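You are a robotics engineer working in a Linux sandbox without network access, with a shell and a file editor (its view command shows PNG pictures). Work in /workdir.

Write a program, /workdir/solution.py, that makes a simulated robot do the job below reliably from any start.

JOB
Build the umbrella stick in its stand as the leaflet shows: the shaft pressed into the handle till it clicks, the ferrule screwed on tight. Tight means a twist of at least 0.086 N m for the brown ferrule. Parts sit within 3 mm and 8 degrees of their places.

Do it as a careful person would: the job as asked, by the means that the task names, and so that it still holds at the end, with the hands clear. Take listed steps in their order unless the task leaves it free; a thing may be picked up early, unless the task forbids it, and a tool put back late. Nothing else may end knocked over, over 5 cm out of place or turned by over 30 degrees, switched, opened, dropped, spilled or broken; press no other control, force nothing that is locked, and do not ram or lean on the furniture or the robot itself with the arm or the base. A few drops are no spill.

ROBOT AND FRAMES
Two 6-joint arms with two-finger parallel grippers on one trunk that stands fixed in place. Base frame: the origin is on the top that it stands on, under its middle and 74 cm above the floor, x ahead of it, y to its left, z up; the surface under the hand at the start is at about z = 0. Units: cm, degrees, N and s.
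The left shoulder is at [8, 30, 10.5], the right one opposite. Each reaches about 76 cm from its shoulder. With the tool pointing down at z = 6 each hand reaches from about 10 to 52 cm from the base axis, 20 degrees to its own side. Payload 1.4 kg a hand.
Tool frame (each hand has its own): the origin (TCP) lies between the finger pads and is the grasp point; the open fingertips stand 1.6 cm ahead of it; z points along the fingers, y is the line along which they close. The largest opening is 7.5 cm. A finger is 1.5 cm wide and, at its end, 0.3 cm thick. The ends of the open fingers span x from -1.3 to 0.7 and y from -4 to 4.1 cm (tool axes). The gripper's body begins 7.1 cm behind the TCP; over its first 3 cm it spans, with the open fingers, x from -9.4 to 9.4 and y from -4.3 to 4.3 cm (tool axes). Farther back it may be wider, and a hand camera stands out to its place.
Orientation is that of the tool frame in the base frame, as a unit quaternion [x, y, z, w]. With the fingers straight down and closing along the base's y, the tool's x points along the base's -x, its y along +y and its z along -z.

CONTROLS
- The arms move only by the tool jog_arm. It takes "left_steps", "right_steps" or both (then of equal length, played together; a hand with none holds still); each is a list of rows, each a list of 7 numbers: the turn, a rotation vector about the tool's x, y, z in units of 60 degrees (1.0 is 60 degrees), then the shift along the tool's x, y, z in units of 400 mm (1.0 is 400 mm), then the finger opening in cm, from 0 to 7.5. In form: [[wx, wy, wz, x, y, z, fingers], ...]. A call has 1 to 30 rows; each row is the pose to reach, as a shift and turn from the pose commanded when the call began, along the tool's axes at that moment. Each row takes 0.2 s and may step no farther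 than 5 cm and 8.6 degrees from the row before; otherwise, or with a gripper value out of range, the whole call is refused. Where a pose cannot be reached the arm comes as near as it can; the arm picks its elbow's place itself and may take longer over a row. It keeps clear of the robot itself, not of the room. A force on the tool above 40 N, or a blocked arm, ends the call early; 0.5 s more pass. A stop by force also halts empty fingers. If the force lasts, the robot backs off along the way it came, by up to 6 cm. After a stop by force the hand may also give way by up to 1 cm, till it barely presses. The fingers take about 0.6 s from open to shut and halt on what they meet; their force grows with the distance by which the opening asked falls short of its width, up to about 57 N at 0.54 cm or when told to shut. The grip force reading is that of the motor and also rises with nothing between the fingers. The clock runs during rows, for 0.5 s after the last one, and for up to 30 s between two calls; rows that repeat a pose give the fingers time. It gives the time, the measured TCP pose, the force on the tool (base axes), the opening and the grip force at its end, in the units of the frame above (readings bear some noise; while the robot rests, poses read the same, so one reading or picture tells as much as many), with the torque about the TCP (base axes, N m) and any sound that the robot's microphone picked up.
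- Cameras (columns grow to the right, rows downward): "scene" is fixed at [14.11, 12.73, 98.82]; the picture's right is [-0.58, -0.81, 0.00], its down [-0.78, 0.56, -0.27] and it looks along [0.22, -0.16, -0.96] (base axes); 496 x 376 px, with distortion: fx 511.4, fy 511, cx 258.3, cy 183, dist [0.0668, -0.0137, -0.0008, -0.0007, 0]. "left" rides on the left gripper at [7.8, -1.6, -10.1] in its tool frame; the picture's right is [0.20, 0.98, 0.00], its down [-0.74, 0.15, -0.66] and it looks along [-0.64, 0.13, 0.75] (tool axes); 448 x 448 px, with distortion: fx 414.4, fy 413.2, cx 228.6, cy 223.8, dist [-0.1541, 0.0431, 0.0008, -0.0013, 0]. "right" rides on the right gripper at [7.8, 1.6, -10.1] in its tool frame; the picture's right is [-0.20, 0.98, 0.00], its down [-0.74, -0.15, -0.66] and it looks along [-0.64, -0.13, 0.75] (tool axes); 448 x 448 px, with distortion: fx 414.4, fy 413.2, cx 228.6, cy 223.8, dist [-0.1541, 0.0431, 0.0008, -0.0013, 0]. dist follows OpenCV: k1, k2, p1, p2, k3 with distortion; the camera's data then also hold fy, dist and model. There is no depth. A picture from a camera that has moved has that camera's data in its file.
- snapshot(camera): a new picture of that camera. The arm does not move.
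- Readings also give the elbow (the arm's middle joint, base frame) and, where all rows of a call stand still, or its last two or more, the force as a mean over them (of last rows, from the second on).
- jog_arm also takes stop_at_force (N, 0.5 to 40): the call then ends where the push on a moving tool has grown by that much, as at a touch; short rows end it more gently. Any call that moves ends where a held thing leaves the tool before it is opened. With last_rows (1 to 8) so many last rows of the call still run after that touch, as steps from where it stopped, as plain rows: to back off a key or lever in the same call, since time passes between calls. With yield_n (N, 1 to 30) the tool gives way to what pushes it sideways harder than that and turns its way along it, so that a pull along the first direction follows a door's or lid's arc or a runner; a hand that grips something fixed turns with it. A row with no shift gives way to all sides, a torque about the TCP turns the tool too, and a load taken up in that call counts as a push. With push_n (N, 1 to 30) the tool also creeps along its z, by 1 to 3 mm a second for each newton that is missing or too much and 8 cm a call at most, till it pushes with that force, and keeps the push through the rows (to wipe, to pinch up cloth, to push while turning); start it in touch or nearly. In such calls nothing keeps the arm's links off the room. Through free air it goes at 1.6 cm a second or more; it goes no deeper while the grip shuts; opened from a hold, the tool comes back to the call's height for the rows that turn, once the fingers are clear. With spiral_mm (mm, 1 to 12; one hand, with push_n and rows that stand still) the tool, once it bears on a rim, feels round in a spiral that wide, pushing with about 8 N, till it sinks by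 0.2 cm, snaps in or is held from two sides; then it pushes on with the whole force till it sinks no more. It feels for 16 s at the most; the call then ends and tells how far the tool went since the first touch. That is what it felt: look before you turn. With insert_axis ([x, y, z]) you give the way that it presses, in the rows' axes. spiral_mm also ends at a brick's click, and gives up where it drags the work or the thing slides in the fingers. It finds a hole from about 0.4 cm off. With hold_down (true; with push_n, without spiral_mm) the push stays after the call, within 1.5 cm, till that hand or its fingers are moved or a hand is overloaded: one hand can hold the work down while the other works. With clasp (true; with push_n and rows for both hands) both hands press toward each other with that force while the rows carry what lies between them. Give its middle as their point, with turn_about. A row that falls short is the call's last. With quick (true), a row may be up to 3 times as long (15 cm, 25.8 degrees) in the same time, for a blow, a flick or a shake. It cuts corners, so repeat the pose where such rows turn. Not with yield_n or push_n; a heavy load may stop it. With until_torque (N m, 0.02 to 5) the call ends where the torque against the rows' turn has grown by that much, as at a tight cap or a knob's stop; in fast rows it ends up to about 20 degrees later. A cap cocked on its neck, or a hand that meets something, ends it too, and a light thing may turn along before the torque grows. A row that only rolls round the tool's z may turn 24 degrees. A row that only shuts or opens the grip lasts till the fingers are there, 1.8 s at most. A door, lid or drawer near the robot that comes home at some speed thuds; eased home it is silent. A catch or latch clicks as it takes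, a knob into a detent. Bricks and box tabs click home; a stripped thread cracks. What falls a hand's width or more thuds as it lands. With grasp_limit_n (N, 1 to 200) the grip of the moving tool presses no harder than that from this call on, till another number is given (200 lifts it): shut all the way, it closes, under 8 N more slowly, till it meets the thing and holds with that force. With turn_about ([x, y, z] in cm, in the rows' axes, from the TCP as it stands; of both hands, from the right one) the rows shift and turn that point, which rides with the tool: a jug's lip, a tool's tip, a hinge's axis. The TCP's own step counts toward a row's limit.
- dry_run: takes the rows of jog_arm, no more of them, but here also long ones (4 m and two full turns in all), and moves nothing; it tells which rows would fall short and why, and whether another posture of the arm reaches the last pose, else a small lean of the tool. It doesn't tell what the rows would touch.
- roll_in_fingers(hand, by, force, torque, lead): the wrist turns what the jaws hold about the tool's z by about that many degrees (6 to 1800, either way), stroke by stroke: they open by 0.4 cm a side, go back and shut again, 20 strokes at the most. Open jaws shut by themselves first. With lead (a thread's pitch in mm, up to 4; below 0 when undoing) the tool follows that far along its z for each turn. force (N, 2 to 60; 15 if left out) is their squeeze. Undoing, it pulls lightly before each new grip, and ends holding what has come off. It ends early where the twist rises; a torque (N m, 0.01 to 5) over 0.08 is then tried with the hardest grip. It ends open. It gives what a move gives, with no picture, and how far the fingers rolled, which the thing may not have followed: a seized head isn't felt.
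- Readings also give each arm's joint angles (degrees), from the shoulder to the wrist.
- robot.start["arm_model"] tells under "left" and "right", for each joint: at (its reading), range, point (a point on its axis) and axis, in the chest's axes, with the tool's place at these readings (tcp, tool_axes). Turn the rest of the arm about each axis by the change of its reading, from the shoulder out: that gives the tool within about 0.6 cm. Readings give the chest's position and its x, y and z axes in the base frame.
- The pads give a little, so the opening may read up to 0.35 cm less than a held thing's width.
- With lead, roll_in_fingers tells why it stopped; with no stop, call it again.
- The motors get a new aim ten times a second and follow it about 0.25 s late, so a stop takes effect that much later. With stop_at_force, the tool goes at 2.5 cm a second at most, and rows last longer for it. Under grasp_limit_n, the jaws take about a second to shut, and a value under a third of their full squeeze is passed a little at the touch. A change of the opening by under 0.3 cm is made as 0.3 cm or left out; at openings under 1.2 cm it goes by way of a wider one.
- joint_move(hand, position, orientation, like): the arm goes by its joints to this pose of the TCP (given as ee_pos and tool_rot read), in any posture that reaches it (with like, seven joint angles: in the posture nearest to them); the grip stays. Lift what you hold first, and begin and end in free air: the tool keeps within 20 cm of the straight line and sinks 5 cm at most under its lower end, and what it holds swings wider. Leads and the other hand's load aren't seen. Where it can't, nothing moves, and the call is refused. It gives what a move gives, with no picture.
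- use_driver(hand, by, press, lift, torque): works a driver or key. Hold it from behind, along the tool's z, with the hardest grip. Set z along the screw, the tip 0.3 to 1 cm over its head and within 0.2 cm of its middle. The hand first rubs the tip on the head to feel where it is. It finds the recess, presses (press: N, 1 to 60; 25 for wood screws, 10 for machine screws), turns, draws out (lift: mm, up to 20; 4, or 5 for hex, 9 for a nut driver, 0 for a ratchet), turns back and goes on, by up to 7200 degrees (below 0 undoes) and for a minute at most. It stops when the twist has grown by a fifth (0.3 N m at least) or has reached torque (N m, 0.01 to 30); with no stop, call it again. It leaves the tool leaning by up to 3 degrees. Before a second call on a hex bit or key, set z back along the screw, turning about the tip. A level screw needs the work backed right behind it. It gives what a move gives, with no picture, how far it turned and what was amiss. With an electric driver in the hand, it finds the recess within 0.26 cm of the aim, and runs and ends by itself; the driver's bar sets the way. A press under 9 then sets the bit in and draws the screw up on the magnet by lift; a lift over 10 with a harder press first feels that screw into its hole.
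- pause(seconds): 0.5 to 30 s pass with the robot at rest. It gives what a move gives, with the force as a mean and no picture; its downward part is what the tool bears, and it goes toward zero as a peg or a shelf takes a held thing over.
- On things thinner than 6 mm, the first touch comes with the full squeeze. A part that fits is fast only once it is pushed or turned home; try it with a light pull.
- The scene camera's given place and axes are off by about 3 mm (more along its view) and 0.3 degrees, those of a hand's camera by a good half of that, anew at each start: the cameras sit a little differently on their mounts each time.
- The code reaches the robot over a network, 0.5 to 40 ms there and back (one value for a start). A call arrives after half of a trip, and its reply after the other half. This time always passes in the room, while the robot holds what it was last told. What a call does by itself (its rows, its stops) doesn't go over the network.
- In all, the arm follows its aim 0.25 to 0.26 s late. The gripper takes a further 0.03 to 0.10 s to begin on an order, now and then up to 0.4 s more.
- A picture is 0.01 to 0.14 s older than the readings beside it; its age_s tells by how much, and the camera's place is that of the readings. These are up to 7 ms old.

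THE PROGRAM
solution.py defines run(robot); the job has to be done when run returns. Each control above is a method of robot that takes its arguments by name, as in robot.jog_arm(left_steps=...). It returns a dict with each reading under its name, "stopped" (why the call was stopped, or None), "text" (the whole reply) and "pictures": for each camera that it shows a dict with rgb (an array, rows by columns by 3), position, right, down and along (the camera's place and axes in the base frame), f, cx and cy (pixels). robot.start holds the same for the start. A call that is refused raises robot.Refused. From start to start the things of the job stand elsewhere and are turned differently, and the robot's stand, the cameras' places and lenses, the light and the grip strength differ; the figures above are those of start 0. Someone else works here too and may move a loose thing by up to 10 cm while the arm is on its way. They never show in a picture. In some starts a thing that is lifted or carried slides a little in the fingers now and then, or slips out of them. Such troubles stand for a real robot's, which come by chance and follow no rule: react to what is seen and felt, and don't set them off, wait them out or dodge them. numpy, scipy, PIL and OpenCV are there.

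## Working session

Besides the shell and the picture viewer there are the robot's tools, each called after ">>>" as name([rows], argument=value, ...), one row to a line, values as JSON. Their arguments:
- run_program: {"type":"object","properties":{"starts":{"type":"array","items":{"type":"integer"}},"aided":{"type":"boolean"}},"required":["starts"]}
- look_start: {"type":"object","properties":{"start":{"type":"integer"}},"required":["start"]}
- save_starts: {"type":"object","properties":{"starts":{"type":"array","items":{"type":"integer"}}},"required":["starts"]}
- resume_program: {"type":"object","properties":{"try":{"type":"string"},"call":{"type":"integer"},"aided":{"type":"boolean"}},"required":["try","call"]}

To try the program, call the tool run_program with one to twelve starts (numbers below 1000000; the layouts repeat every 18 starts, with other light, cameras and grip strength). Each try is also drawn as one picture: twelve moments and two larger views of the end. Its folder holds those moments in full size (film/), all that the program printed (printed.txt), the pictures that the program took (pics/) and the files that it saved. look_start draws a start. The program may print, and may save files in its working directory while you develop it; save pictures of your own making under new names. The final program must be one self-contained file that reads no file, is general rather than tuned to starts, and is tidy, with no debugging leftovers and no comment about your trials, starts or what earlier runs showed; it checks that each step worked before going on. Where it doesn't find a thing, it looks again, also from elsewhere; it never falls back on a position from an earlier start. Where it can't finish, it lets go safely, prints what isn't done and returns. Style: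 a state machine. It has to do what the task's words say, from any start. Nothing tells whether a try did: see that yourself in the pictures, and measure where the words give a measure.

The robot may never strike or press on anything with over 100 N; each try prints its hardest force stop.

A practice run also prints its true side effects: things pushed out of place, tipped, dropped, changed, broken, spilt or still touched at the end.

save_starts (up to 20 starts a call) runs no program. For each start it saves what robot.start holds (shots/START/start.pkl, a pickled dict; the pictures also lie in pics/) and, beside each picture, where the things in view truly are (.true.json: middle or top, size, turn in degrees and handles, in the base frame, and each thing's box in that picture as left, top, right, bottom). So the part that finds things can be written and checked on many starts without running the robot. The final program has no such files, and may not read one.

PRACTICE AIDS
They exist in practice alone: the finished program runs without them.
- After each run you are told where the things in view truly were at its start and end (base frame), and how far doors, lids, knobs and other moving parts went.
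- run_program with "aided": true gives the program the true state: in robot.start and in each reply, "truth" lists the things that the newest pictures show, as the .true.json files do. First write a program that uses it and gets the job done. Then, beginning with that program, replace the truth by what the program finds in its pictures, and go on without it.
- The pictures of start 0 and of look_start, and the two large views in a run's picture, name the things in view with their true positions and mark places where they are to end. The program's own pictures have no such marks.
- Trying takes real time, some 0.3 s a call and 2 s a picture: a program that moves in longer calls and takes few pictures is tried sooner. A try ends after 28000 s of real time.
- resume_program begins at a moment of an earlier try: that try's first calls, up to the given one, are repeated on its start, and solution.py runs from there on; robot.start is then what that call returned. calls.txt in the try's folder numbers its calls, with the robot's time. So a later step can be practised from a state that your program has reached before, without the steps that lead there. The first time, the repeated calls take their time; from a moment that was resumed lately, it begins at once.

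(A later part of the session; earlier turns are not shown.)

```bash
cd /workdir; cat src/i_job.py
```

```text
# ---------------------------------------------------------------------------------- the job

State = enum.Enum("State", "WAKE SURVEY NEXT FIND PICK SET_ASIDE SEAT INSERT PRESS THREAD SCREW CHECK REGRIP RECOVER FINISH")
MOUNTING = {"handle": State.SEAT, "shaft": State.INSERT}
FASTENING = {"shaft": State.PRESS, "ferrule": State.SCREW}
SEEN = collections.defaultdict(lambda: 0.43, ferrule=0.35)       # score from which a part counts as seen on the stand
TIGHT = 0.086               # N m that the ferrule needs
TWIST_MARGIN = 0.035        # N m by which the measured twist has to pass that
PATIENCE = 7                # troubles that are put up with for one part


class Job:
    """The state machine. Each state is the method of its name and returns the state that follows."""

    def __init__(self, robot):
        self.rig = Rig(robot)
        self.bench = Bench(self.rig)
        self.planner = Planner(self.rig, self.bench)
        self.todo, self.name = list(PARTS), None
        self.arm, self.direct = self.rig.right, True
        self.target = None
        self.at_stand = self.joined = self.fastened = False
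        self.troubles, self.set_asides, self.doubts = collections.Counter(), collections.Counter(), []
        self.unseen = set()

    def work(self, state=State.WAKE):
        while state is not None:
            self.rig.log("==", state.name, self.name)  #DBG
            self.rig.tag = f"{state.name} {self.name}"  #DBG
            if hasattr(self.rig, "calls"): _checkpoint(self, state)  #DBG
            if STOP_AFTER and STOP_AFTER == (state.name, self.name): return  #DBG
            try:
                state = getattr(self, state.name.lower())()
            except Exception as trouble:
                self.rig.log("TROUBLE", trouble, "" if isinstance(trouble, Trouble) else __import__("traceback").format_exc())  #DBG
                print(f"{(self.name or 'survey').capitalize()}: {trouble}.")
                self.troubles[self.name] += 1
                state = State.RECOVER if self.troubles[self.name] <= PATIENCE else State.FINISH

    # -- getting to know the table

    def wake(self):
        """Lifts both hands straight up, clear of anything that may stand near them, and finds the stand and the boards."""
        self.rig.reset()
        self.bench.things.clear()
        first = self.bench.scene()
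        for arm in self.rig.arms:
            x, y, z = arm.tool[:3, 3]
            path = [arm.chain.motors(pose([x, y, h], leaning(0, np.interp(h, [13, 16, 25], [0, 14, 40]))), -3)
                    for h in np.linspace(z + 1, 25, 12)]
            if z < 20 and lean_of(arm.tool) < 10:
                self.rig.follow(arm, [q for q in path if q is not None], 1.5)
                self.rig.regain(arm)
        self.rig.obstacles["shaft"] = [prism(pose([35, 0, 0]), (20, 34), top=18.6)]
        self.bench.overview(first)
        self.bench.find_fixtures(thorough=bool(self.troubles))
        return State.SURVEY

    def survey(self):
        """Calibrates the arms and finds every part."""
        bench = self.bench
        bench.calibrate()
        tour = list(bench.views)
        if not bench.find_holder():
            raise Trouble("the shaft is not to be seen")
        for name in SEARCH_ORDER:
            bench.search(name, tour)
        bench.find_clutter()
        return State.NEXT

    def next(self):
        """Chooses the next part; first comes any that lies so that the stick would bar the way to it."""
        if not self.todo:
            return State.FINISH
        self.name, self.direct = self.todo[0], True
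        self.at_stand = self.joined = self.fastened = False
        for name in self.todo[2:] if "shaft" in self.todo else ():
            thing = self.bench.things.get(name)
            if thing and tilt_of(thing) > 20 and not self.set_asides[name] and not self.planner.will_be_free(thing):
                self.set_asides[name] += 1
                if self.planner.grasp(thing, False):
                    self.name, self.direct = name, False
                    break
        return State.PICK if self.name in self.bench.things else State.FIND

    def find(self):
        """Looks for a part that is not where it was: from above first, then with the hands' cameras."""
        bench, name = self.bench, self.name
        bench.overview()
        bench.follow_boards()
        bench.forget(name)
        if name == "shaft" and bench.find_holder() or bench.search(name):
            self.unseen.discard(name)
            bench.find_clutter()
            return State.PICK
        if name not in self.unseen:
            raise Trouble("it is not to be seen")
        return self.take_on_trust()

    # -- taking a part and putting it down

    def glance(self, arm, thing, reach):
        """Corrects a resting part's bearing from one picture. Returns whether it still lies where it was seen."""
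        view, screens = self.rig.snapshot(arm), self.bench.screens(thing.name, middle_of(thing))
        before, camera, tilt = thing.place, view.pose, 1.0 if tilt_of(thing) > 3 else 1e-3
        score = [locate([view], thing, (span, span, span), screens)[0] for span in (reach, 0.25)][-1]
        fit([view], {thing: [1e-3, 1e-3, 1e-3, tilt, tilt, 3], view: [1e-3, 1e-3, 1e-3, 0.4, 0.4, 0.4]}, screens)
        shift = carry(camera @ inverse(view.pose), middle_of(thing)) - carry(before, thing.shape.middle)
        shift -= unit(middle_of(thing) - view.eye) * (shift @ unit(middle_of(thing) - view.eye))
        self.rig.log("glance", _record("glance", [view], [thing]), round(score, 2), shift, turn_of(thing.place[:3, :3] @ before[:3, :3].T), _truth(self.rig, thing.name))  #DBG
        thing.place = moved(thing.place, carry(before, thing.shape.middle) + shift - middle_of(thing))
        return score > 0.25 and norm(shift) < 1.0

    def make_room(self, thing):
        """Turns to the nearest loose neighbour of a part that no hand can get at."""
        near = [(norm(middle_of(other) - middle_of(thing)), name) for name, other in self.bench.things.items()
                if name in self.todo and name not in (thing.name, "shaft", *DISCS) and self.set_asides[name] < 2]
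        for distance, name in sorted(near):
            if distance < 12 and self.planner.grasp(self.bench.things[name], False):
                self.set_asides[name] += 1
                self.name, self.direct = name, False
                return State.PICK
        self.bench.forget(thing.name)
        raise Trouble("no hand can get at it")

    def pick(self):
        """Takes the part: so that it can be mounted if that can be done, or else so as to set it aside."""
        rig, name = self.rig, self.name
        thing, part = self.bench.things[name], PARTS[name]
        grasp, self.at_stand = self.planner.grasp(thing, self.direct), self.bench.is_mounted(thing)
        if grasp is None and self.direct:
            grasp, self.direct = self.planner.grasp(thing, False), False
        if grasp is None:
            return self.make_room(thing)
        arm = self.arm = grasp.arm
        rig.log("grasp", arm.hand, self.direct, grasp.approach, "lean %.0f world %.0f az %.0f open %.1f" % (lean_of(grasp.hold), lean_of(thing.place @ grasp.hold), azimuth_of(thing.place @ grasp.hold), grasp.opening), thing.place[:3, 3])  #DBG
        self.bench.park(rig.other(arm))
        rig.set_grip(arm, grasp.approach)
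        rig.travel(arm, arm.chain.motors(moved(thing.place @ grasp.hold, grasp.rise), 0.5))
        for share, reach in ((0.7, 0.6), (0.35, 0.5)):
            rig.slide(arm, moved(thing.place @ grasp.hold, share * grasp.rise), 0.8)
            if not self.glance(arm, thing, reach) and not self.at_stand:
                raise Trouble("it is no longer where it was")
            if arm.grip > grasp.opening:
                rig.set_grip(arm, grasp.opening)
        goal = thing.place @ grasp.hold
        rig.slide(arm, goal, 0.5)
        rig.settle(arm, goal, TIP, (0.12, 0.12, 1.5, 2.0), tries=8)
        if self.bench.lies_flat(thing):
            self.sink(0.45, arm.tool[:3, 3])
        rig.squeeze(arm, part.squeeze)
        rig.log("gripped", arm.opening, STATES[-1][1][arm.hand][4])  #DBG
        if abs(arm.opening - part.width + 0.05) > 0.3:
            raise Trouble("the fingers did not close on it")
        held = arm.load = Thing(name, inverse(arm.tool) @ thing.place, arm)
        axis = held.place[:3, 2]
        held.place = moved(held.place, rotation=swing(axis, axis * [1, 0, 1]), about=carry(held.place, UP * part.grip))
        held.place[1, 3] = 0
        self.bench.forget(name)
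        rig.slide(arm, moved(arm.tool, LIFT[name] * UP), 0.6)
        view = rig.snapshot(arm)  #DBG
        rig.log("lifted", _record("lifted", [view], [held]), arm.opening, round(locate([view], held.at(held.place), (0.4, 0.2, 0.4))[0], 2), _truth(rig, name))  #DBG
        self.check_hold()
        return MOUNTING.get(name, State.THREAD) if self.direct else State.SET_ASIDE

    def check_hold(self):
        if self.arm.opening < max(PARTS[self.name].width - 0.9, 0.35):
            self.arm.load = None
            raise Trouble("it slipped out of the fingers")

    def let_go(self, spare=1.4):
        """Opens the fingers and draws the hand away: backward from the stand, upward from the table."""
        rig, arm = self.rig, self.arm
        rig.set_grip(arm, min(OPEN, PARTS[self.name].width + spare))
        arm.load, tool = None, arm.tool
        away = backward(tool) if self.at_stand else 4.5 * UP - 2 * tool[:3, 2]
        if rig.straight(arm, moved(tool, away)) is not None:
            rig.slide(arm, moved(tool, away), 0.8)

    def put_down(self):
        """Sets the held part on a free spot of the table, and returns that spot."""
        rig, arm = self.rig, self.arm
        place = self.planner.resting_place(arm)
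        goal = release_pose(arm.load, place)
        rig.log("resting place", place[:3, 3], place[:3, 2], lean_of(goal))  #DBG
        self.bench.park(rig.other(arm))
        self.bench.mind_clutter(place[:3, 3])
        rig.travel(arm, arm.chain.motors(moved(goal, 6 * UP), 0.5))
        self.at_stand = False
        self.check_hold()
        rig.slide(arm, moved(goal, 0.8 * UP), 0.6)
        rig.slide(arm, moved(goal, -0.2 * UP), 0.3, learn=False)
        self.let_go()
        self.bench.note(self.name, Thing(self.name, place))
        return middle_of(self.bench.things[self.name])

    def set_aside(self):
        """Puts the part where it is easier to take, and looks at how it has come to rest."""
        bench, name = self.bench, self.name
        self.set_asides[name] += 1
        if self.set_asides[name] > PATIENCE:
            return State.FINISH
        point = self.put_down()
        bench.views, bench.tried = [], []
        score, thing = bench.verify(name, point, True)
        if score < LIKENESS[name]:
            raise Trouble("it did not stay where it was put")
        bench.note(name, thing)
        return State.NEXT

    # -- bringing a part to the stand

    def mounted(self, *more):
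        """The things that are in the stand, and some more, each where it belongs."""
        stand = self.bench.things["stand"].place
        return [Thing(name, stand @ pose(UP * part.seat)) for name, part in PARTS.items() if name not in self.todo or name in more]

    def built(self):
        """What the next part goes into or onto, as one thing with the stand's frame."""
        stand, names = self.bench.things["stand"], [thing.name for thing in self.mounted()]
        names = [name for name in names[1:] if name != "spring"] or names
        lofts = [loft + UP * PARTS[name].seat for name in names for loft in SHAPES[name].lofts]
        return Thing("stand", stand.place, shape=Shape(*(lofts or stand.shape.lofts)))

    def foot(self):
        return (self.arm.tool @ self.arm.load.place)[:3, 3]

    def height(self):
        """How high the held part's foot is in the stand."""
        return carry(inverse(self.target.place), self.foot())[2]

    def mate(self, level, offset=(0, 0, 0)):
        """The tool pose that has the held part in line with the target, its foot at a level."""
        held, target = self.arm.load, self.target.place
        now = (self.arm.tool @ held.place)[:3, :3]
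        rotation = swing(now[:, 2], target[:3, 2]) @ now
        if self.name == "handle":
            rotation = spin(2, wrap(heading(target[:3, 0]) - heading(rotation[:, 0]), 90)) @ rotation
        return pose(carry(target, UP * level) + offset, rotation) @ inverse(held.place)

    def bring(self):
        """Carries the part over the stand, and sets the other hand's camera to watch it meet its target."""
        rig, arm, helper, level = self.rig, self.arm, self.rig.other(self.arm), MOUTHS[self.name]
        self.target, hold = self.built(), inverse(arm.load.place)
        self.bench.mind_clutter(self.target.place[:3, 3])
        stances = (self.planner.stance(arm, self.name, hold, caution) for caution in (1.0, 0.4))
        stance = next((stance for stance in stances if stance is not None), None)
        if stance is None:
            self.direct = False
            raise Trouble("it sits in the fingers so that it cannot be brought to the stand")
        rig.travel(arm, arm.chain.motors(moved(stance, UP * (level + HOVER[self.name])) @ hold, 0.5))
        self.check_hold()
        self.at_stand = True
        working = arm.chain.motors(moved(stance, UP * level) @ hold, 0.5)
        bearing, point = azimuth_of(stance @ hold) - 90 * arm.chain.side, stance[:3, 3] + UP * (level + 0.5)
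        helper.grip = OPEN
        rig.travel(helper, self.bench.vantage(helper, point, bearing, 50 if level > 10 else 38, 20, working)[1])
        for gap in np.arange(HOVER[self.name] - 1.6, 0, -2.3):
            self.measure(0.8)
            rig.slide(arm, self.mate(level + gap), 0.5)

    def measure(self, reach=0.3):
        """Finds the held part and its target in both hands' pictures."""
        rig, held, target = self.rig, self.arm.load, self.target
        self.check_hold()
        views = [rig.snapshot(self.arm), rig.snapshot(rig.other(self.arm))]
        before = held.place, target.place  #DBG
        target.shape.middle = UP * self.height()
        # DBG-BEGIN
        options = track(views, held, target, reach)
        return \
        rig.log("measure", _record("measure", views, [held, target]), options, "held", held.place[:3, 3] - before[0][:3, 3], turn_of(held.place[:3, :3] @ before[0][:3, :3].T)[1].round(1), "target", carry(target.place, UP * self.height()) - carry(before[1], UP * self.height()), (target.place[:2, 2] * 57.3).round(1),  #DBG
                "rel", carry(inverse(target.place), self.foot()), "tilt %.1f" % angle_between((self.arm.tool @ held.place)[:3, 2], target.place[:3, 2]), _truth(rig, held.name))  #DBG
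        # DBG-END
        track(views, held, target, reach)

    def course(self, point):
        """How a point of the hand moves for each cm that it rises by the shoulder alone."""
        way = self.arm.chain.twists(self.arm.links, point)[:3, 1]
        return way / way[2]

    def line_up(self, level, gap, play, offset):
        """Brings the foot to a gap over a level, so that sinking by the shoulder alone takes it into its target.

        A part that will not go there rests on something, and is lifted for a better look.
        """
        arm = self.arm
        within = np.array([play, 0.6 * gap, 1.3, 1.5 if self.name == "handle" else 10])
        for attempt in range(5):
            self.measure(0.6 if attempt == 0 else 0.3)
            course, foot = self.course(self.foot()), arm.load.place[:3, 3]
            goal = self.mate(level, offset + gap * course)
            if self.rig.settle(arm, goal, foot, within * (1.3 + 0.15 * attempt), course, 0) <= 1:
                return
            if self.rig.settle(arm, goal, foot, within, course, 8) > 7:
                self.rig.slide(arm, moved(arm.tool, 1.8 * UP), 0.4, learn=False)

    def sink(self, depth, point):
        """Lowers a point of the hand by the shoulder alone, which moves it straighter than all joints together do."""
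        arm = self.arm
        q = arm.q  #DBG
        aims, slope = np.tile(arm.q + arm.rest, (6, 1)), arm.chain.twists(arm.links, point)[2, 1]
        aims[:, 1] = arm.q[1] + arm.lag[1, 1] - depth / slope * np.array([0.3, 0.55, 0.8, 1, 1, 1])
        self.rig.send(arm, aims)
        self.rig.log("sank", round(depth, 2), "dq", arm.q - q, arm.force)  #DBG

    def enter(self, level, play):
        """Gets the part's foot past an edge at a level; when it catches, lifts it and aims anew, a little beside."""
        for attempt in range(6):
            offset = 0.5 * play * min(attempt, 4) * spin(2, 137 * attempt)[:, 0]
            self.line_up(level, 0.45 if self.name in ("shaft", "spring") else 0.33, play, offset)
            upright = self.target.place
            self.sink(self.height() - level + 0.85, self.foot())
            self.measure(0.8)
            height, beside = self.height(), norm(carry(inverse(self.target.place), self.foot())[:2])
            self.target.place = upright
            self.rig.log("enter", attempt, "depth %.2f beside %.2f" % (level - height, beside))  #DBG
            if height < level - 0.35 and (beside < 0.33 or self.joined):
                self.joined = True
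                return True
            self.rig.slide(self.arm, self.mate(level + 0.55), 0.3, learn=False)
        return False

    def lower(self, level):
        """Leads the part down along its target step by step; where it binds, tries again a little beside."""
        rig, binds = self.rig, 0
        while self.height() > level + 0.35 and binds < 4:
            start, upright = self.height(), self.target.place
            goal = max(level, start - (1.2 if binds else 1.8))
            rig.slide(self.arm, self.mate(goal), 0.4, learn=False)
            rig.log("lowered", "%.2f for %.2f" % (self.height(), goal), carry(inverse(upright), self.foot())[:2])  #DBG
            if self.height() > goal + min(0.6, 0.6 * (start - goal)):
                binds += 1
                self.measure(0.8)
                self.joined = self.height() < MOUTHS[self.name] - 0.6
                self.target.place = upright
                if not self.joined:
                    raise Trouble("it catches at the very start")
                relieved = self.mate(self.height() + 0.3, 0.12 * spin(2, 137 * binds)[:, 0])
                rig.slide(self.arm, relieved, 0.3, learn=False)
                rig.settle(self.arm, relieved, self.arm.load.place[:3, 3], (0.1, 0.2, 1.3, 3.0), tries=5)

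    # -- mounting

    def seat(self):
        """Sets the handle into the stand's socket."""
        self.bring()
        if not self.enter(SOCKET_RIM, 0.08):
            raise Trouble("it does not go into the socket")
        self.lower(PARTS["handle"].seat - 0.1)
        self.let_go()
        return State.CHECK

    def insert(self):
        """Stands the shaft in the handle's hole."""
        self.bring()
        if not self.enter(HANDLE_TOP, 0.05):
            raise Trouble("it does not go into the handle")
        self.lower(PARTS["shaft"].seat + 0.1)
        self.rig.set_grip(self.arm, 3.0)
        self.arm.load = None
        return State.PRESS

    def press(self):
        """Takes the shaft higher up with the hand nearly upright, and presses it straight down till it clicks."""
        rig, arm, base = self.rig, self.arm, self.target.place[:3, 3]
        azimuth = heading(base - arm.chain.base)
        tools = [pose(base + UP * z - leaning(azimuth, lean) @ (0, 0, 0.3), leaning(azimuth, lean))
                 for z, lean in ((12.3, 55), (14.8, 40), (14.8, 28), (14.0, 15))]
        for tool in tools[:-1]:
            rig.slide(arm, tool, 1.0)
        rig.heard = ""
        for strongest in (24, 30, 36):
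            rig.slide(arm, tools[-1], 1.0)
            rig.settle(arm, tools[-1], within=(0.12, 0.3, 1.0, 3.0), tries=5)
            rig.squeeze(arm, 200)
            if arm.opening < 0.4:
                raise Trouble("it does not stand in the handle")
            q, top = arm.q, arm.tool[2, 3]
            per_newton = -deg(arm.chain.twists(arm.links, base + 5 * UP)[2]) / 100 / STIFFNESS
            for force in np.linspace(6, strongest, 6):
                aim = q + arm.rest + per_newton * force
                rig.send(arm, [(arm.aim + aim) / 2, aim, aim])
                rig.log("press", force, (top - arm.tool[2, 3]).round(2), arm.force)  #DBG
                if rig.clicked() or arm.tool[2, 3] < top - 1.0:
                    break
            rig.send(arm, np.linspace(arm.aim, arm.q + arm.rest, 5)[1:])
            rig.set_grip(arm, 3.0)
            if rig.clicked():
                break
        else:
            self.doubts.append("the shaft gave no click")
        self.fastened = True
        for tool in tools[-2:0:-1]:
            rig.slide(arm, tool, 1.0)
        self.let_go(2.2)
        return State.CHECK

    def thread(self):
        """Puts a part over the shaft's tip and leads it down as far as the hand can follow."""
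        part = PARTS[self.name]
        self.bring()
        if not self.enter(SHAFT_TIP, 0.05 if part.seat > SHAFT_STEP else 0.07):
            raise Trouble("it does not go over the tip")
        if self.name == "ferrule":
            self.rig.set_grip(self.arm, 3.8)
            self.arm.load = None
            return State.SCREW
        if part.seat < SHAFT_STEP:
            self.lower(SHAFT_STEP + 0.6)
        if part.seat > SHAFT_STEP or self.enter(SHAFT_STEP, 0.04):
            room = 7.1 / max(np.cos(rad(lean_of(self.arm.tool))), 0.1)
            self.lower(max(part.seat + 0.8, SHAFT_TIP - room - part.grip, 10.0))
        self.let_go()
        return State.CHECK

    def swing_round(self, azimuth, speed, sink=0.0):
        """Swings the hand about the stick's axis, to an azimuth that counts from the line to its shoulder."""
        arm, centre = self.arm, carry(self.target.place, UP * (PARTS["ferrule"].seat + 0.1 - sink))
        radial = heading(centre - arm.chain.base)
        now = wrap(azimuth_of(arm.tool) - radial)
        path = [arm.chain.motors(pose(centre) @ hold_on("ferrule", radial + a, 40), 0)
                for a in np.linspace(now, azimuth, int(abs(azimuth - now) / 5) + 2)[1:]]
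        if any(q is None for q in path):
            raise Trouble("the hand cannot swing round the stick")
        self.rig.follow(arm, path, speed, learn=False)
        return arm.torque[2] + np.cross(arm.tool[:3, 3] - centre, arm.force)[2] / 100

    def stroke(self, squeeze, stops=(10, -10, -30, -45)):
        """Turns the ferrule on by a quarter, unless it slips in the fingers. Returns the mean torque at some stops."""
        self.swing_round(45, 4.0)
        self.rig.squeeze(self.arm, squeeze)
        if self.arm.opening < 1.0:
            self.joined = False
            raise Trouble("it is not on the tip")
        torques = [self.swing_round(azimuth, 3.0, 0.35) for azimuth in stops]
        self.rig.snapshot(self.arm) if len(stops) > 1 else None  #DBG
        self.rig.log("stroke", squeeze, np.array(torques), np.mean(torques).round(3), STATES[-1][1][self.arm.hand][4], _truth(self.rig, "ferrule"), _truth(self.rig, "shaft"))  #DBG
        self.rig.set_grip(self.arm, 3.8)
        return np.mean(torques)

    def screw(self):
        """Screws the ferrule on. The fingers are the torque limiter, and the twist is what they bear beyond free running."""
        rig, arm = self.rig, self.arm
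        self.bench.park(rig.other(arm))
        rig.slide(arm, pose(carry(self.target.place, UP * (PARTS["ferrule"].seat + 0.4))) @ hold_on("ferrule", azimuth_of(arm.tool), 40))
        for _ in range(9):
            self.stroke(8, [-45])
        free = np.mean([self.stroke(8) for _ in range(4)])
        squeeze, twists = 36, [0.0]
        while min(twists[-2:]) < TIGHT + TWIST_MARGIN and len(twists) < 24:
            twists.append(self.stroke(squeeze) - free)
            if 0.05 < min(twists[-2:]) and twists[-1] < TIGHT + TWIST_MARGIN:
                squeeze = min(squeeze + 6, 66)
        print(f"Ferrule: twist {np.mean(twists[-2:]):.2f} N m.")
        rig.log("twists", np.array(twists))  #DBG
        if np.mean(twists[-2:]) < TIGHT:
            self.doubts.append("the ferrule did not come tight")
        self.fastened = True
        self.swing_round(-8, 4.0)
        rig.squeeze(arm, 12)
        self.swing_round(4, 0.8, 0.4)
        rig.snapshot(arm), rig.log("turned back", _truth(rig, "ferrule"), _truth(rig, "shaft"))  #DBG
        self.let_go()
        return State.CHECK

    # -- checking and recovering

    def seen_on_stand(self, views, level):
        """How clearly the best of some pictures shows the part on the stand's axis, its foot at a level."""
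        scores = [0.0]
        for view in views:
            stick = self.built()
            thing = Thing(self.name, stick.place @ pose(UP * level))
            stick.shape.middle = UP * level + thing.shape.middle
            locate([view], stick, (0.8, 0.8, 0.3), [thing], edge_chart)
            edges, colour = (locate([view], thing.at(stick.place @ pose(UP * level)), (0.25,) * 3, [stick], charting)[0]
                             for charting in (edge_chart, colour_chart))
            scores.append(edges * colour ** 0.25)
        self.rig.log("on stand", round(level, 2), np.array(scores[1:]), _record("check", views, [thing, stick]), _truth(self.rig, self.name), _truth(self.rig, "handle"))  #DBG
        return max(scores)

    def check(self):
        """Looks whether the part has reached its seat; one that hangs higher up is taken off and put on again."""
        bench, name, seat = self.bench, self.name, PARTS[self.name].seat
        stand, threaded, self.joined = bench.things["stand"].place, self.joined and name not in MOUNTING, False
        views, bench.views, bench.tried = [self.rig.snapshot(arm) for arm in self.rig.arms], [], []
        self.rig.obstacles["stick"] = [p for thing in self.mounted(name) for p in footprint(thing)]
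        seated = self.seen_on_stand(views, seat)
        for _ in range(3):
            if seated < SEEN[name] and bench.look(carry(stand, UP * seat + SHAPES[name].middle), 24, 35):
                seated = max(seated, self.seen_on_stand(bench.views[-1:], seat))
        if seated >= SEEN[name]:
            return State.REGRIP if name in FASTENING and not self.fastened else self.tick_off()
        if self.fastened:
            return self.take_on_trust()
        low, high = {"handle": (1.4, SOCKET_RIM), "shaft": (4.4, HANDLE_TOP)}.get(name, (max(seat + 0.6, SHAFT_STEP), SHAFT_TIP))
        score, level = max((self.seen_on_stand(views + bench.views, level), level) for level in np.arange(low, high + 0.3, 0.5))
        if score > (max(seated + 0.08, 0.3) if threaded else SEEN[name]):
            bench.note(name, Thing(name, stand @ pose(UP * level)))
            self.troubles[name] += 1
            return State.PICK if self.troubles[name] <= PATIENCE else State.FINISH
        if threaded and name not in FASTENING:
            return self.take_on_trust()
        self.unseen.add(name)
        raise Trouble("it is not to be seen on the stand")

    def take_on_trust(self):
        self.doubts.append(f"the {self.name} was let go on the stick but not seen there")
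        return self.tick_off()

    def tick_off(self):
        self.todo.remove(self.name)
        return State.NEXT

    def regrip(self):
        """Brings the open fingers back round a part that stands in its place but is not yet fast."""
        rig, arm = self.rig, self.arm
        foot = carry(self.target.place, UP * (PARTS[self.name].seat + 0.4))
        tool = pose(foot) @ hold_on(self.name, heading(foot - arm.chain.base), 55 if self.name == "shaft" else 40)
        self.bench.park(rig.other(arm))
        rig.set_grip(arm, 3.8)
        rig.travel(arm, arm.chain.motors(moved(tool, backward(tool)), 0.5))
        rig.slide(arm, tool)
        self.joined = True
        return FASTENING[self.name]

    def recover(self):
        """Gets the hand free after a trouble, and chooses how to go on."""
        arm = self.arm
        if self.name is None:
            for arm in self.rig.arms:
                self.bench.park(arm)
            return State.WAKE
        if arm.load is not None:
            self.check_hold()
        self.bench.park(self.rig.other(arm))
        if arm.load is None or self.joined:
            self.let_go()
            return State.CHECK if self.at_stand and self.name not in self.unseen else State.FIND
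        if self.rig.straight(arm, moved(arm.tool, 2 * UP)) is not None:
            self.rig.slide(arm, moved(arm.tool, 2 * UP), 0.5)
        again = self.direct and (self.troubles[self.name] % 2 or self.name in ("shaft", *DISCS))
        return MOUNTING.get(self.name, State.THREAD) if again else State.SET_ASIDE

    def finish(self):
        """Lets go of whatever is held, takes the hands away, and says what is not done."""
        steps = [self.let_go if self.joined else self.put_down] * (self.arm.load is not None)
        steps += [functools.partial(self.rig.set_grip, self.arm, OPEN)] * (self.arm.grip < 1)
        for step in steps + [functools.partial(self.bench.park, arm) for arm in self.rig.arms]:
            try:
                step()
            except Exception as trouble:
                print(f"Clearing the hands: {trouble}.")
        undone = [f"the {name} is not on the stick" for name in self.todo] + self.doubts
        print(f"Not done: {'; '.join(undone)}." if undone else "The umbrella stick is built.")


def run(robot):
    # DBG-BEGIN
    try:
        if RESUME:
            job, state = _resume(robot, RESUME)
            return job.work(state)
        return Job(robot).work()
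    finally:
        _dump(robot)
    # DBG-END
    Job(robot).work()
```

```bash
cd /workdir; cat src/c_motion.py
```

```text
# ------------------------------------------------------------------------------ arms in motion

OPEN = 7.5
TRAVEL_FLOOR = 6.0
FRICTION = np.array([0.35, 1.0, 0.85, 1.0, 0.65, 0.7])        # degrees that a moving joint trails its aim
STIFFNESS = np.array([1.4, 1.4, 1.4, 0.16, 0.16, 0.16])       # N m per degree between aim and joint
BREAKAWAY = np.array([0.55, 1.45, 1.2, 1.3, 0.9, 1.05])       # smallest pulse that moves a resting joint

FINGER_BALLS = np.array([(x, radius, z, radius) for z, radius, xs in (
    (1.38, 0.22, (-0.35, 0.1, 0.5)), (0.7, 0.27, (-0.9, -0.25, 0.45)), (0.0, 0.33, (-1.5, -0.6, 0.4)),
    (-1.0, 0.5, (-2.3, -1.0, 0.25)), (-2.2, 0.7, (-3.2, -1.6, 0.0)), (-3.6, 0.95, (-4.4, -2.3, -0.2)),
    (-5.8, 1.3, (-8.3, -6.3, -4.3, -2.3, -0.5))) for x in xs])
BODY_BALLS = np.array(
    [(x, y, -8.0, 1.25) for x in (-8.6, -6.5, -4.4, -2.3, -0.3) for y in (-3.2, -1.1, 1.1, 3.2)]
    + [(-4.4, 0, z, 3.2) for z in (-11, -14, -17, -20)] + [(-8.3, 0, -9.8, 1.7), (-8.4, 0, -16.6, 3.4)])
CAMERA_BALLS = np.array([(x, 0.2 * x, -12 + 0.08 * x, 0.8) for x in (0, 1.7, 3.4, 5.1, 6.8)]
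                        + [(8.7, 1.8, -11.1, 1.6)])
TRUNK = [(0, 5.6, 5.5), (0, 3.4, 15), (-3, 3.4, 100)]           # x, radius, top
SPACING = 2.0                                                   # kept between the arms


class Arm:
    """What is known of one arm: its readings, its aim, its friction and what it holds."""

    def __init__(self, hand, start):
        self.hand, self.nominal = hand, Chain(hand, start)
        self.slack = np.zeros(6)
        self.lag = np.array([-FRICTION, FRICTION])
        self.pulse = np.array([BREAKAWAY, BREAKAWAY])
        self.grip = OPEN
        self.load, self.refused = None, []
        self.q = None
        self.read(start)
        self.aim = self.q.copy()
        self.nominal_mount = inverse(self.nominal.frames(self.q)[0]) @ View(start["pictures"][hand]).pose
        self.chain, self.mount = copy.copy(self.nominal), self.nominal_mount

    def read(self, reply):
        """Takes the motor angles from a reply, sharpened by the finer readings of the tool's pose."""
        q = np.delete(np.array(reply[self.hand + "_joint angles"], float), 2)
        tool = self.nominal.frames(q)[0]
        rotation = Rotation.from_quat(reply[self.hand + "_tool_rot"]).as_matrix()
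        miss = np.r_[reply[self.hand + "_ee_pos"] - tool[:3, 3], turn_of(rotation @ tool[:3, :3].T), np.zeros(6)]
        weight = 1 / np.repeat([0.008, 0.06, 0.035, 0.035], 3)
        system = np.vstack([self.nominal.twists(q, tool[:3, 3]), np.eye(6)])
        q += np.linalg.lstsq(system * weight[:, None], miss * weight, rcond=None)[0]
        if self.q is not None:
            self.slack = np.clip(self.slack - (q - self.q), -PLAY, PLAY)
        self.q = q
        self.opening = reply[self.hand + "_grip_width"]
        self.force, self.torque = (np.array(reply[self.hand + key], float) for key in ("_force", "_torque"))

    @property
    def links(self):
        return self.chain.links(self.q) + self.slack

    @property
    def tool(self):
        return self.chain.frames(self.links)[0]

    @property
    def rest(self):
        """The aim, relative to the joints, at which friction holds them best."""
        return self.lag.mean(0)

    def rows(self, aims, grips):
        start = inverse(self.chain.frames(self.aim)[0])
        steps = [start @ tool for tool in self.chain.frames(np.array(aims))[0]]
        return [[*map(float, turn_of(s[:3, :3]) / 60), *map(float, s[:3, 3] / 40), float(grip)]
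                for s, grip in zip(steps, grips)]

    def shoulder(self, motors):
        return self.chain.frames(motors)[1][..., :2, :].mean(-2)

    def balls(self, motors, opening=None, load=True):
        """Centres (n, m, 3) and radii (m) of balls that cover the arm; the finger balls come first."""
        motors = np.atleast_2d(motors)
        tools, p, _ = self.chain.frames(motors + self.chain.links(motors[0]) - motors[0])
        finger = FINGER_BALLS + [0, (opening or max(self.opening, self.grip)) / 2, 0, 0]
        local = [finger, finger * [1, -1, 1, 1], BODY_BALLS, CAMERA_BALLS * [1, self.chain.side, 1, 1]]
        if load and self.load is not None:
            covering = self.load.shape.balls
            local.append(np.c_[carry(self.load.place, covering[:, :3]), covering[:, 3]])
        local = np.vstack(local)
        centres = local[:, :3] @ tools[:, :3, :3].transpose(0, 2, 1) + tools[:, None, :3, 3]
        links = [p[:, j] + share * (p[:, j + 1] - p[:, j]) for j in (1, 2) for share in (0.25, 0.5, 0.75, 1.0)]
        return np.concatenate([centres, np.stack(links, 1)], 1), np.r_[local[:, 3], 4.5, 4.5, 4.5, 6, 4.5, 4.5, 4.5, 4.5]


def prism(place, half=(0.0, 0.0), radius=0.0, top=0.0):
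    """An upright obstacle: a rectangle with rounded corners that reaches up to a height."""
    return [place[0, 3], place[1, 3], *unit(place[:2, 0] + 1e-9), *half, radius, top]


def prism_distance(points, prisms):
    """Distances (..., k) of points from upright obstacles; below zero inside."""
    x, y, c, s, half_x, half_y, radius, top = np.asarray(prisms, float).T
    dx, dy = points[..., :1] - x, points[..., 1:2] - y
    u, v = abs(c * dx + s * dy) - half_x, abs(c * dy - s * dx) - half_y
    side = np.hypot(np.maximum(u, 0), np.maximum(v, 0)) + np.minimum(np.maximum(u, v), 0) - radius
    over = points[..., 2:] - top
    return np.hypot(np.maximum(side, 0), np.maximum(over, 0)) + np.minimum(np.maximum(side, over), 0)


class Rig:
    """Both arms, moved through a room whose obstacles are known."""

    def __init__(self, robot):
        self.robot = robot
        self.left, self.right = self.arms = [Arm(hand, robot.start) for hand in ("left", "right")]
        self.heard, self.random = "", np.random.default_rng(0)
        self.reset()

    def reset(self):
        """Forgets the calibration and the room."""
        for arm in self.arms:
            arm.chain, arm.mount = copy.copy(arm.nominal), arm.nominal_mount
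        bases = [prism(pose(arm.chain.base), (0, 7.1), 4.8, 7.8) for arm in self.arms]
        self.obstacles = {"robot": bases + [prism(pose([x, 0, 0]), radius=radius, top=top) for x, radius, top in TRUNK]}
        self.wall, self.scene_error, self.tints = None, np.eye(4), {}

    def other(self, arm):
        return self.right if arm is self.left else self.left

    # -- talking to the robot

    def take(self, reply):
        for arm in self.arms:
            arm.read(reply)
        self.heard += " ".join(line for line in reply["text"].splitlines() if "sound" in line or "heard" in line)
        self.note(reply)  #DBG
        return reply

    def send(self, arm, aims, grips=None, **options):
        """Plays a list of motor aims, one row each."""
        grips = [arm.grip] * len(aims) if grips is None else grips
        aims, rows = np.clip(aims, arm.chain.low + 0.3, arm.chain.high - 0.3), []
        for before, aim, grip in zip([arm.aim, *aims], aims, grips):
            a, b = arm.chain.frames([before, aim])[0]
            pieces = int(max(norm(b[:3, 3] - a[:3, 3]) / 4.7, norm(turn_of(b[:3, :3] @ a[:3, :3].T)) / 8.2)) + 1
            rows += [(between, grip) for between in np.linspace(before, aim, pieces + 1)[1:]]
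        aims, grips = zip(*rows)
        for first in range(0, len(aims), 30):
            part = slice(first, first + 30)
            try:
                reply = self.robot.jog_arm(**{arm.hand + "_steps": arm.rows(aims[part], grips[part])}, **options)
            except self.robot.Refused as refusal:
                raise Trouble(f"a move was refused: {refusal}")
            self.take(reply)
            arm.aim, arm.grip = np.array(aims[part][-1]), grips[part][-1]
            AIMS[self.calls] = arm.hand, arm.aim.copy(), options  #DBG
            if reply["stopped"] or "out of reach" in reply["text"]:
                arm.refused += [aims[part][int(row) - 1] for row in re.findall(r"\(row (\d+):", reply["text"])]
                self.regain(arm)
                raise Trouble(f"a move ended early: {reply['stopped'] or 'out of reach'}")

    def regain(self, arm):
        """After a move that ended early, makes the aim known again by setting it to where the arm is."""
        arm.aim = arm.q.copy()
        tool = arm.nominal.frames(arm.aim)[0]
        try:
            self.take(self.robot.joint_move(hand=arm.hand, position=tool[:3, 3].tolist(),
                                            orientation=Rotation.from_matrix(tool[:3, :3]).as_quat().tolist()))
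        except self.robot.Refused:
            pass

    def snapshot(self, arm=None):
        camera = arm.hand if arm else "scene"
        reply = self.robot.snapshot(camera=camera)
        self.truth = reply.get("truth")  #DBG
        picture = reply["pictures"][camera]
        view = View(picture)
        view.arm, view.tint = arm, self.tints.get(camera, view.tint)
        view.tools = {a.hand: a.tool for a in self.arms}
        view.openings = {a.hand: a.opening for a in self.arms}
        if arm:
            view.motors, view.slack = arm.q.copy(), arm.slack.copy()
            view.pose = arm.tool @ arm.mount
        else:
            view.pose = self.scene_error @ view.pose
        self.keep(view, picture)  #DBG
        return view

    # -- moving against friction

    def follow(self, arm, path, speed=2.0, learn=True, **options):
        """Runs along a path of motor angles at `speed` cm a row, with the aim ahead by each joint's friction."""
        path = np.vstack([arm.q, path])
        dense = np.vstack([np.linspace(a, b, int(abs(b - a).max()) + 2) for a, b in zip(path, path[1:])])
        changes = np.diff(arm.chain.frames(dense)[0], axis=0)
        steps = np.max([norm(changes[:, :3, 3], axis=1), 0.55 * deg(norm(changes[:, :3, :3], axis=(1, 2))) / np.sqrt(2),
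                        0.5 * norm(np.diff(dense, axis=0), axis=1)], 0)
        length = np.r_[0, np.cumsum(steps)]
        count = int(length[-1] / speed) + 3
        pace = np.minimum(np.minimum(np.arange(count), np.arange(count)[::-1] * 0.7) + 0.6, 2.0)
        while length[-1] * pace.max() / pace.sum() > speed * 1.1:
            pace = np.insert(pace, pace.argmax(), pace.max())
        marks = np.r_[0, np.cumsum(pace)] / pace.sum() * length[-1]
        points = np.array([np.interp(marks, length, joint) for joint in dense.T]).T
        drift, aims, furthest = np.zeros(6), [], points[0]
        for point in points[1:]:
            drift = np.where(abs(point - furthest) > 0.12, np.sign(point - furthest), drift)
            furthest = np.where((point - furthest) * drift > 0, point, furthest)
            aims.append(point + np.select([drift < 0, drift > 0], arm.lag, arm.rest))
        self.send(arm, aims + aims[-1:], **options)
        if learn:
            for j in np.flatnonzero(abs(points[-1] - points[max(-6, -len(points))]) > 1.0):
                way = int(drift[j] > 0)
                trailing = np.clip((arm.aim[j] - arm.q[j]) * drift[j], -0.3, 2.0) * drift[j]
                arm.lag[way, j] += 0.25 * (trailing - arm.lag[way, j])

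    def straight(self, arm, goal, start=None):
        """Motor angles along the straight line to a tool pose, or None if some lie out of reach."""
        start = arm.chain.tool(arm.q) if start is None else start
        count = int(max(norm(goal[:3, 3] - start[:3, 3]), norm(turn_of(goal[:3, :3] @ start[:3, :3].T)) / 5)) + 1
        path = [arm.chain.motors(blend(start, goal, (k + 1) / count), 0.3) for k in range(count)]
        return None if any(q is None for q in path) else np.array(path)

    def slide(self, arm, goal, speed=0.8, **options):
        path = self.straight(arm, goal)
        if path is None:
            raise Trouble("a straight move is out of reach")
        self.follow(arm, path, speed, **options)

    def nudge(self, arm, change):
        """Moves resting joints by fractions of a degree: a short pulse of the aim breaks them loose."""
        way, joints = (change > 0).astype(int), np.arange(6)
        size, before, slack = np.minimum(abs(change), 0.6), arm.q, arm.slack
        kick = np.sign(change) * (arm.pulse[way, joints] + 1.3 * size)
        landing = before + arm.rest + change
        self.send(arm, [np.where(size > 0, landing + kick - np.sign(change) * size, landing), landing])
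        gone = (arm.q - before) * np.sign(change)
        arm.slack = np.where(abs(arm.q - before) > 0.15, -0.3 * PLAY * np.sign(arm.q - before), slack)
        NUDGES.append((arm.hand, before, change, kick, arm.rest, arm.q - before))  #DBG
        adjust = np.select([gone < 0.35 * abs(change), gone > 1.5 * abs(change) + 0.05], [0.14, -0.2], 0.0)
        arm.pulse[way, joints] = np.clip(arm.pulse[way, joints] + adjust * (size > 0), 0.4 * BREAKAWAY, 1.8 * BREAKAWAY)

    def settle(self, arm, goal, point=(0, 0, 0), within=(0.1, 0.1, 1.5, 2.0), course=UP, tries=12):
        """Nudges the tool until a point of it lies as at the goal pose. Returns the miss in tolerances.

        `within` allows a miss beside a course, in height, in tilt and in heading.
        """
        gauge = np.diag(1 / np.repeat(within, (2, 1, 2, 1)))
        gauge[:2, 2] = -course[:2] / course[2] / within[0]
        ease = np.array([0.12, 0.2, 0.25, 0.5, 0.6, 0.7])
        for attempt in range(tries + 1):
            tool = arm.tool
            miss = gauge @ np.r_[carry(goal, point) - carry(tool, point), turn_of(goal[:3, :3] @ tool[:3, :3].T)]
            worst = max(norm(miss[:2]), abs(miss[2]), norm(miss[3:5]), abs(miss[5]))
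            if worst <= 1 or attempt == tries:
                self.log("settle", attempt, worst.round(1)) if worst > 1 or attempt > 7 else None  #DBG
                return worst
            system = gauge @ arm.chain.twists(arm.links, carry(tool, point))
            change = np.zeros(6)
            for count in range(1, 7):
                options = []
                for joints in map(list, itertools.combinations(range(6), count)):
                    a = system[:, joints]
                    step = np.linalg.solve(a.T @ a + np.diag(0.01 / ease[joints] ** 2), a.T @ miss)
                    options.append((norm(miss - a @ step) + 0.1 * norm(step / ease[joints]), joints, step))
                cost, joints, step = min(options, key=lambda option: option[0])
                if norm(miss - system[:, joints] @ step) < 0.7 or count == 6:
                    change[joints] = step
                    break
            if abs(change).max() > 1.2:
                self.follow(arm, [arm.q + change], 0.5)
            else:
                self.nudge(arm, change)

    def set_grip(self, arm, opening, **options):
        self.send(arm, [arm.q + arm.rest] * 3, [opening] * 3, **options)

    def squeeze(self, arm, newtons):
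        self.set_grip(arm, 0.0, grasp_limit_n=newtons)
        self.set_grip(arm, 0.0)

    def clicked(self):
        return "snap" in self.heard or "click" in self.heard

    # -- keeping clear

    def gaps(self, arm, motors, skip=(), opening=None, load=True, partner=None):
        """For each set of motor angles: the arm's smallest gap to anything else, and its height over the table."""
        motors = np.atleast_2d(motors)
        centres, radii = arm.balls(motors, opening, load)
        prisms = [p for name, group in self.obstacles.items() if name not in skip for p in group]
        reach = prism_distance(centres, prisms)
        reach[:, -8:, :2] = np.inf
        gaps = reach.min(-1)
        if self.wall is not None:
            local = carry(inverse(self.wall), centres)
            gaps = np.minimum(gaps, np.maximum(local[..., 2], -local[..., 0]))
        other = self.other(arm)
        partner = other.q if partner is None else partner
        theirs, their_radii = other.balls(partner)
        theirs, their_radii = np.vstack([theirs[0], other.shoulder(partner)]), np.r_[their_radii + SPACING, 6.2]
        squares = (centres ** 2).sum(-1)[..., None] + (theirs ** 2).sum(-1) - 2 * centres @ theirs.T
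        between = np.sqrt(np.maximum(squares, 0)) - radii[:, None] - their_radii
        own = np.concatenate([arm.shoulder(motors)[:, None], centres[:, -8:-5]], 1)
        folded = norm(centres[:, :-8, None] - own[:, None], axis=-1) - radii[:-8, None] - (6.1, 5.5, 5.5, 5.5)
        refused = [abs(motors - q).max(1) / 4 - 2 for q in arm.refused]
        return (np.min([(gaps - radii).min(1), between.min((1, 2)), folded.min((1, 2)), *refused], 0),
                (centres[..., 2] - radii).min(1))

    def clearance(self, arm, motors, floor=0.0, **options):
        gaps, heights = self.gaps(arm, motors, **options)
        return min(gaps.min(), heights.min() - floor)

    def route(self, arm, goal, margin=2.0):
        """A path of motor angles to the goal that keeps clear of everything, or None."""
        ends = np.array(self.gaps(arm, [arm.q, goal]))[..., None]

        def free(a, b):
            line = np.linspace(a, b, int(abs(b - a).max() / 1.5) + 2)
            away = np.array([abs(line - end).max(1) for end in (arm.q, goal)])
            need = np.minimum([[margin], [TRAVEL_FLOOR + margin]], (ends - 0.3 + [[[0.08]], [[0.15]]] * away).min(1))
            return np.all(np.array(self.gaps(arm, line)) >= need)

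        if free(arm.q, goal):
            return [goal]
        low, high = arm.chain.low + 3, arm.chain.high - 3
        trees = [[[arm.q]], [[goal]]]
        for attempt in range(400):
            mine, theirs = trees[attempt % 2], trees[1 - attempt % 2]
            branch = mine[0 if attempt < 40 else self.random.integers(len(mine))]
            share = self.random.uniform(0, 0.6)
            point = branch[-1] + share * (theirs[0][0] - branch[-1])
            point += self.random.normal(size=6) * [10, 14, 14, 14, 4, 4] * self.random.uniform(0.4, 1.4) + [0, -10, 3, -3, 0, 0]
            point = np.clip(point, low, high)
            if not free(branch[-1], point):
                continue
            mine.append(branch + [point])
            for end in sorted(theirs, key=lambda b: abs(b[-1] - point).max())[:3]:
                if free(point, end[-1]):
                    path = mine[-1] + end[::-1] if attempt % 2 == 0 else end + mine[-1][::-1]
                    for _ in range(3):
                        for k in range(1, len(path) - 1):
                            nearer = 0.65 * path[k] + 0.175 * (path[k - 1] + path[k + 1])
                            if free(path[k - 1], nearer) and free(nearer, path[k + 1]):
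                                path[k] = nearer
                    return path[1:]
        return None

    def go(self, arm, goal):
        """Goes through free air to a set of motor angles, by a wider way if the robot refuses one. Returns whether it did."""
        for margin in (2.0, 3.5, 5.0):
            path = None if goal is None else self.route(arm, goal, margin) or self.route(arm, goal, 1.0)
            if path is None:
                break
            try:
                if abs(goal - arm.q).max() > 1:
                    self.follow(arm, path, 3.2)
                return True
            except Trouble as trouble:
                self.log("TRAVEL", trouble, np.array(path))  #DBG
                if "reach" not in str(trouble):
                    raise
        return False

    def travel(self, arm, goal):
        if not self.go(arm, goal):
            raise Trouble("there is no free way for the arm")
```

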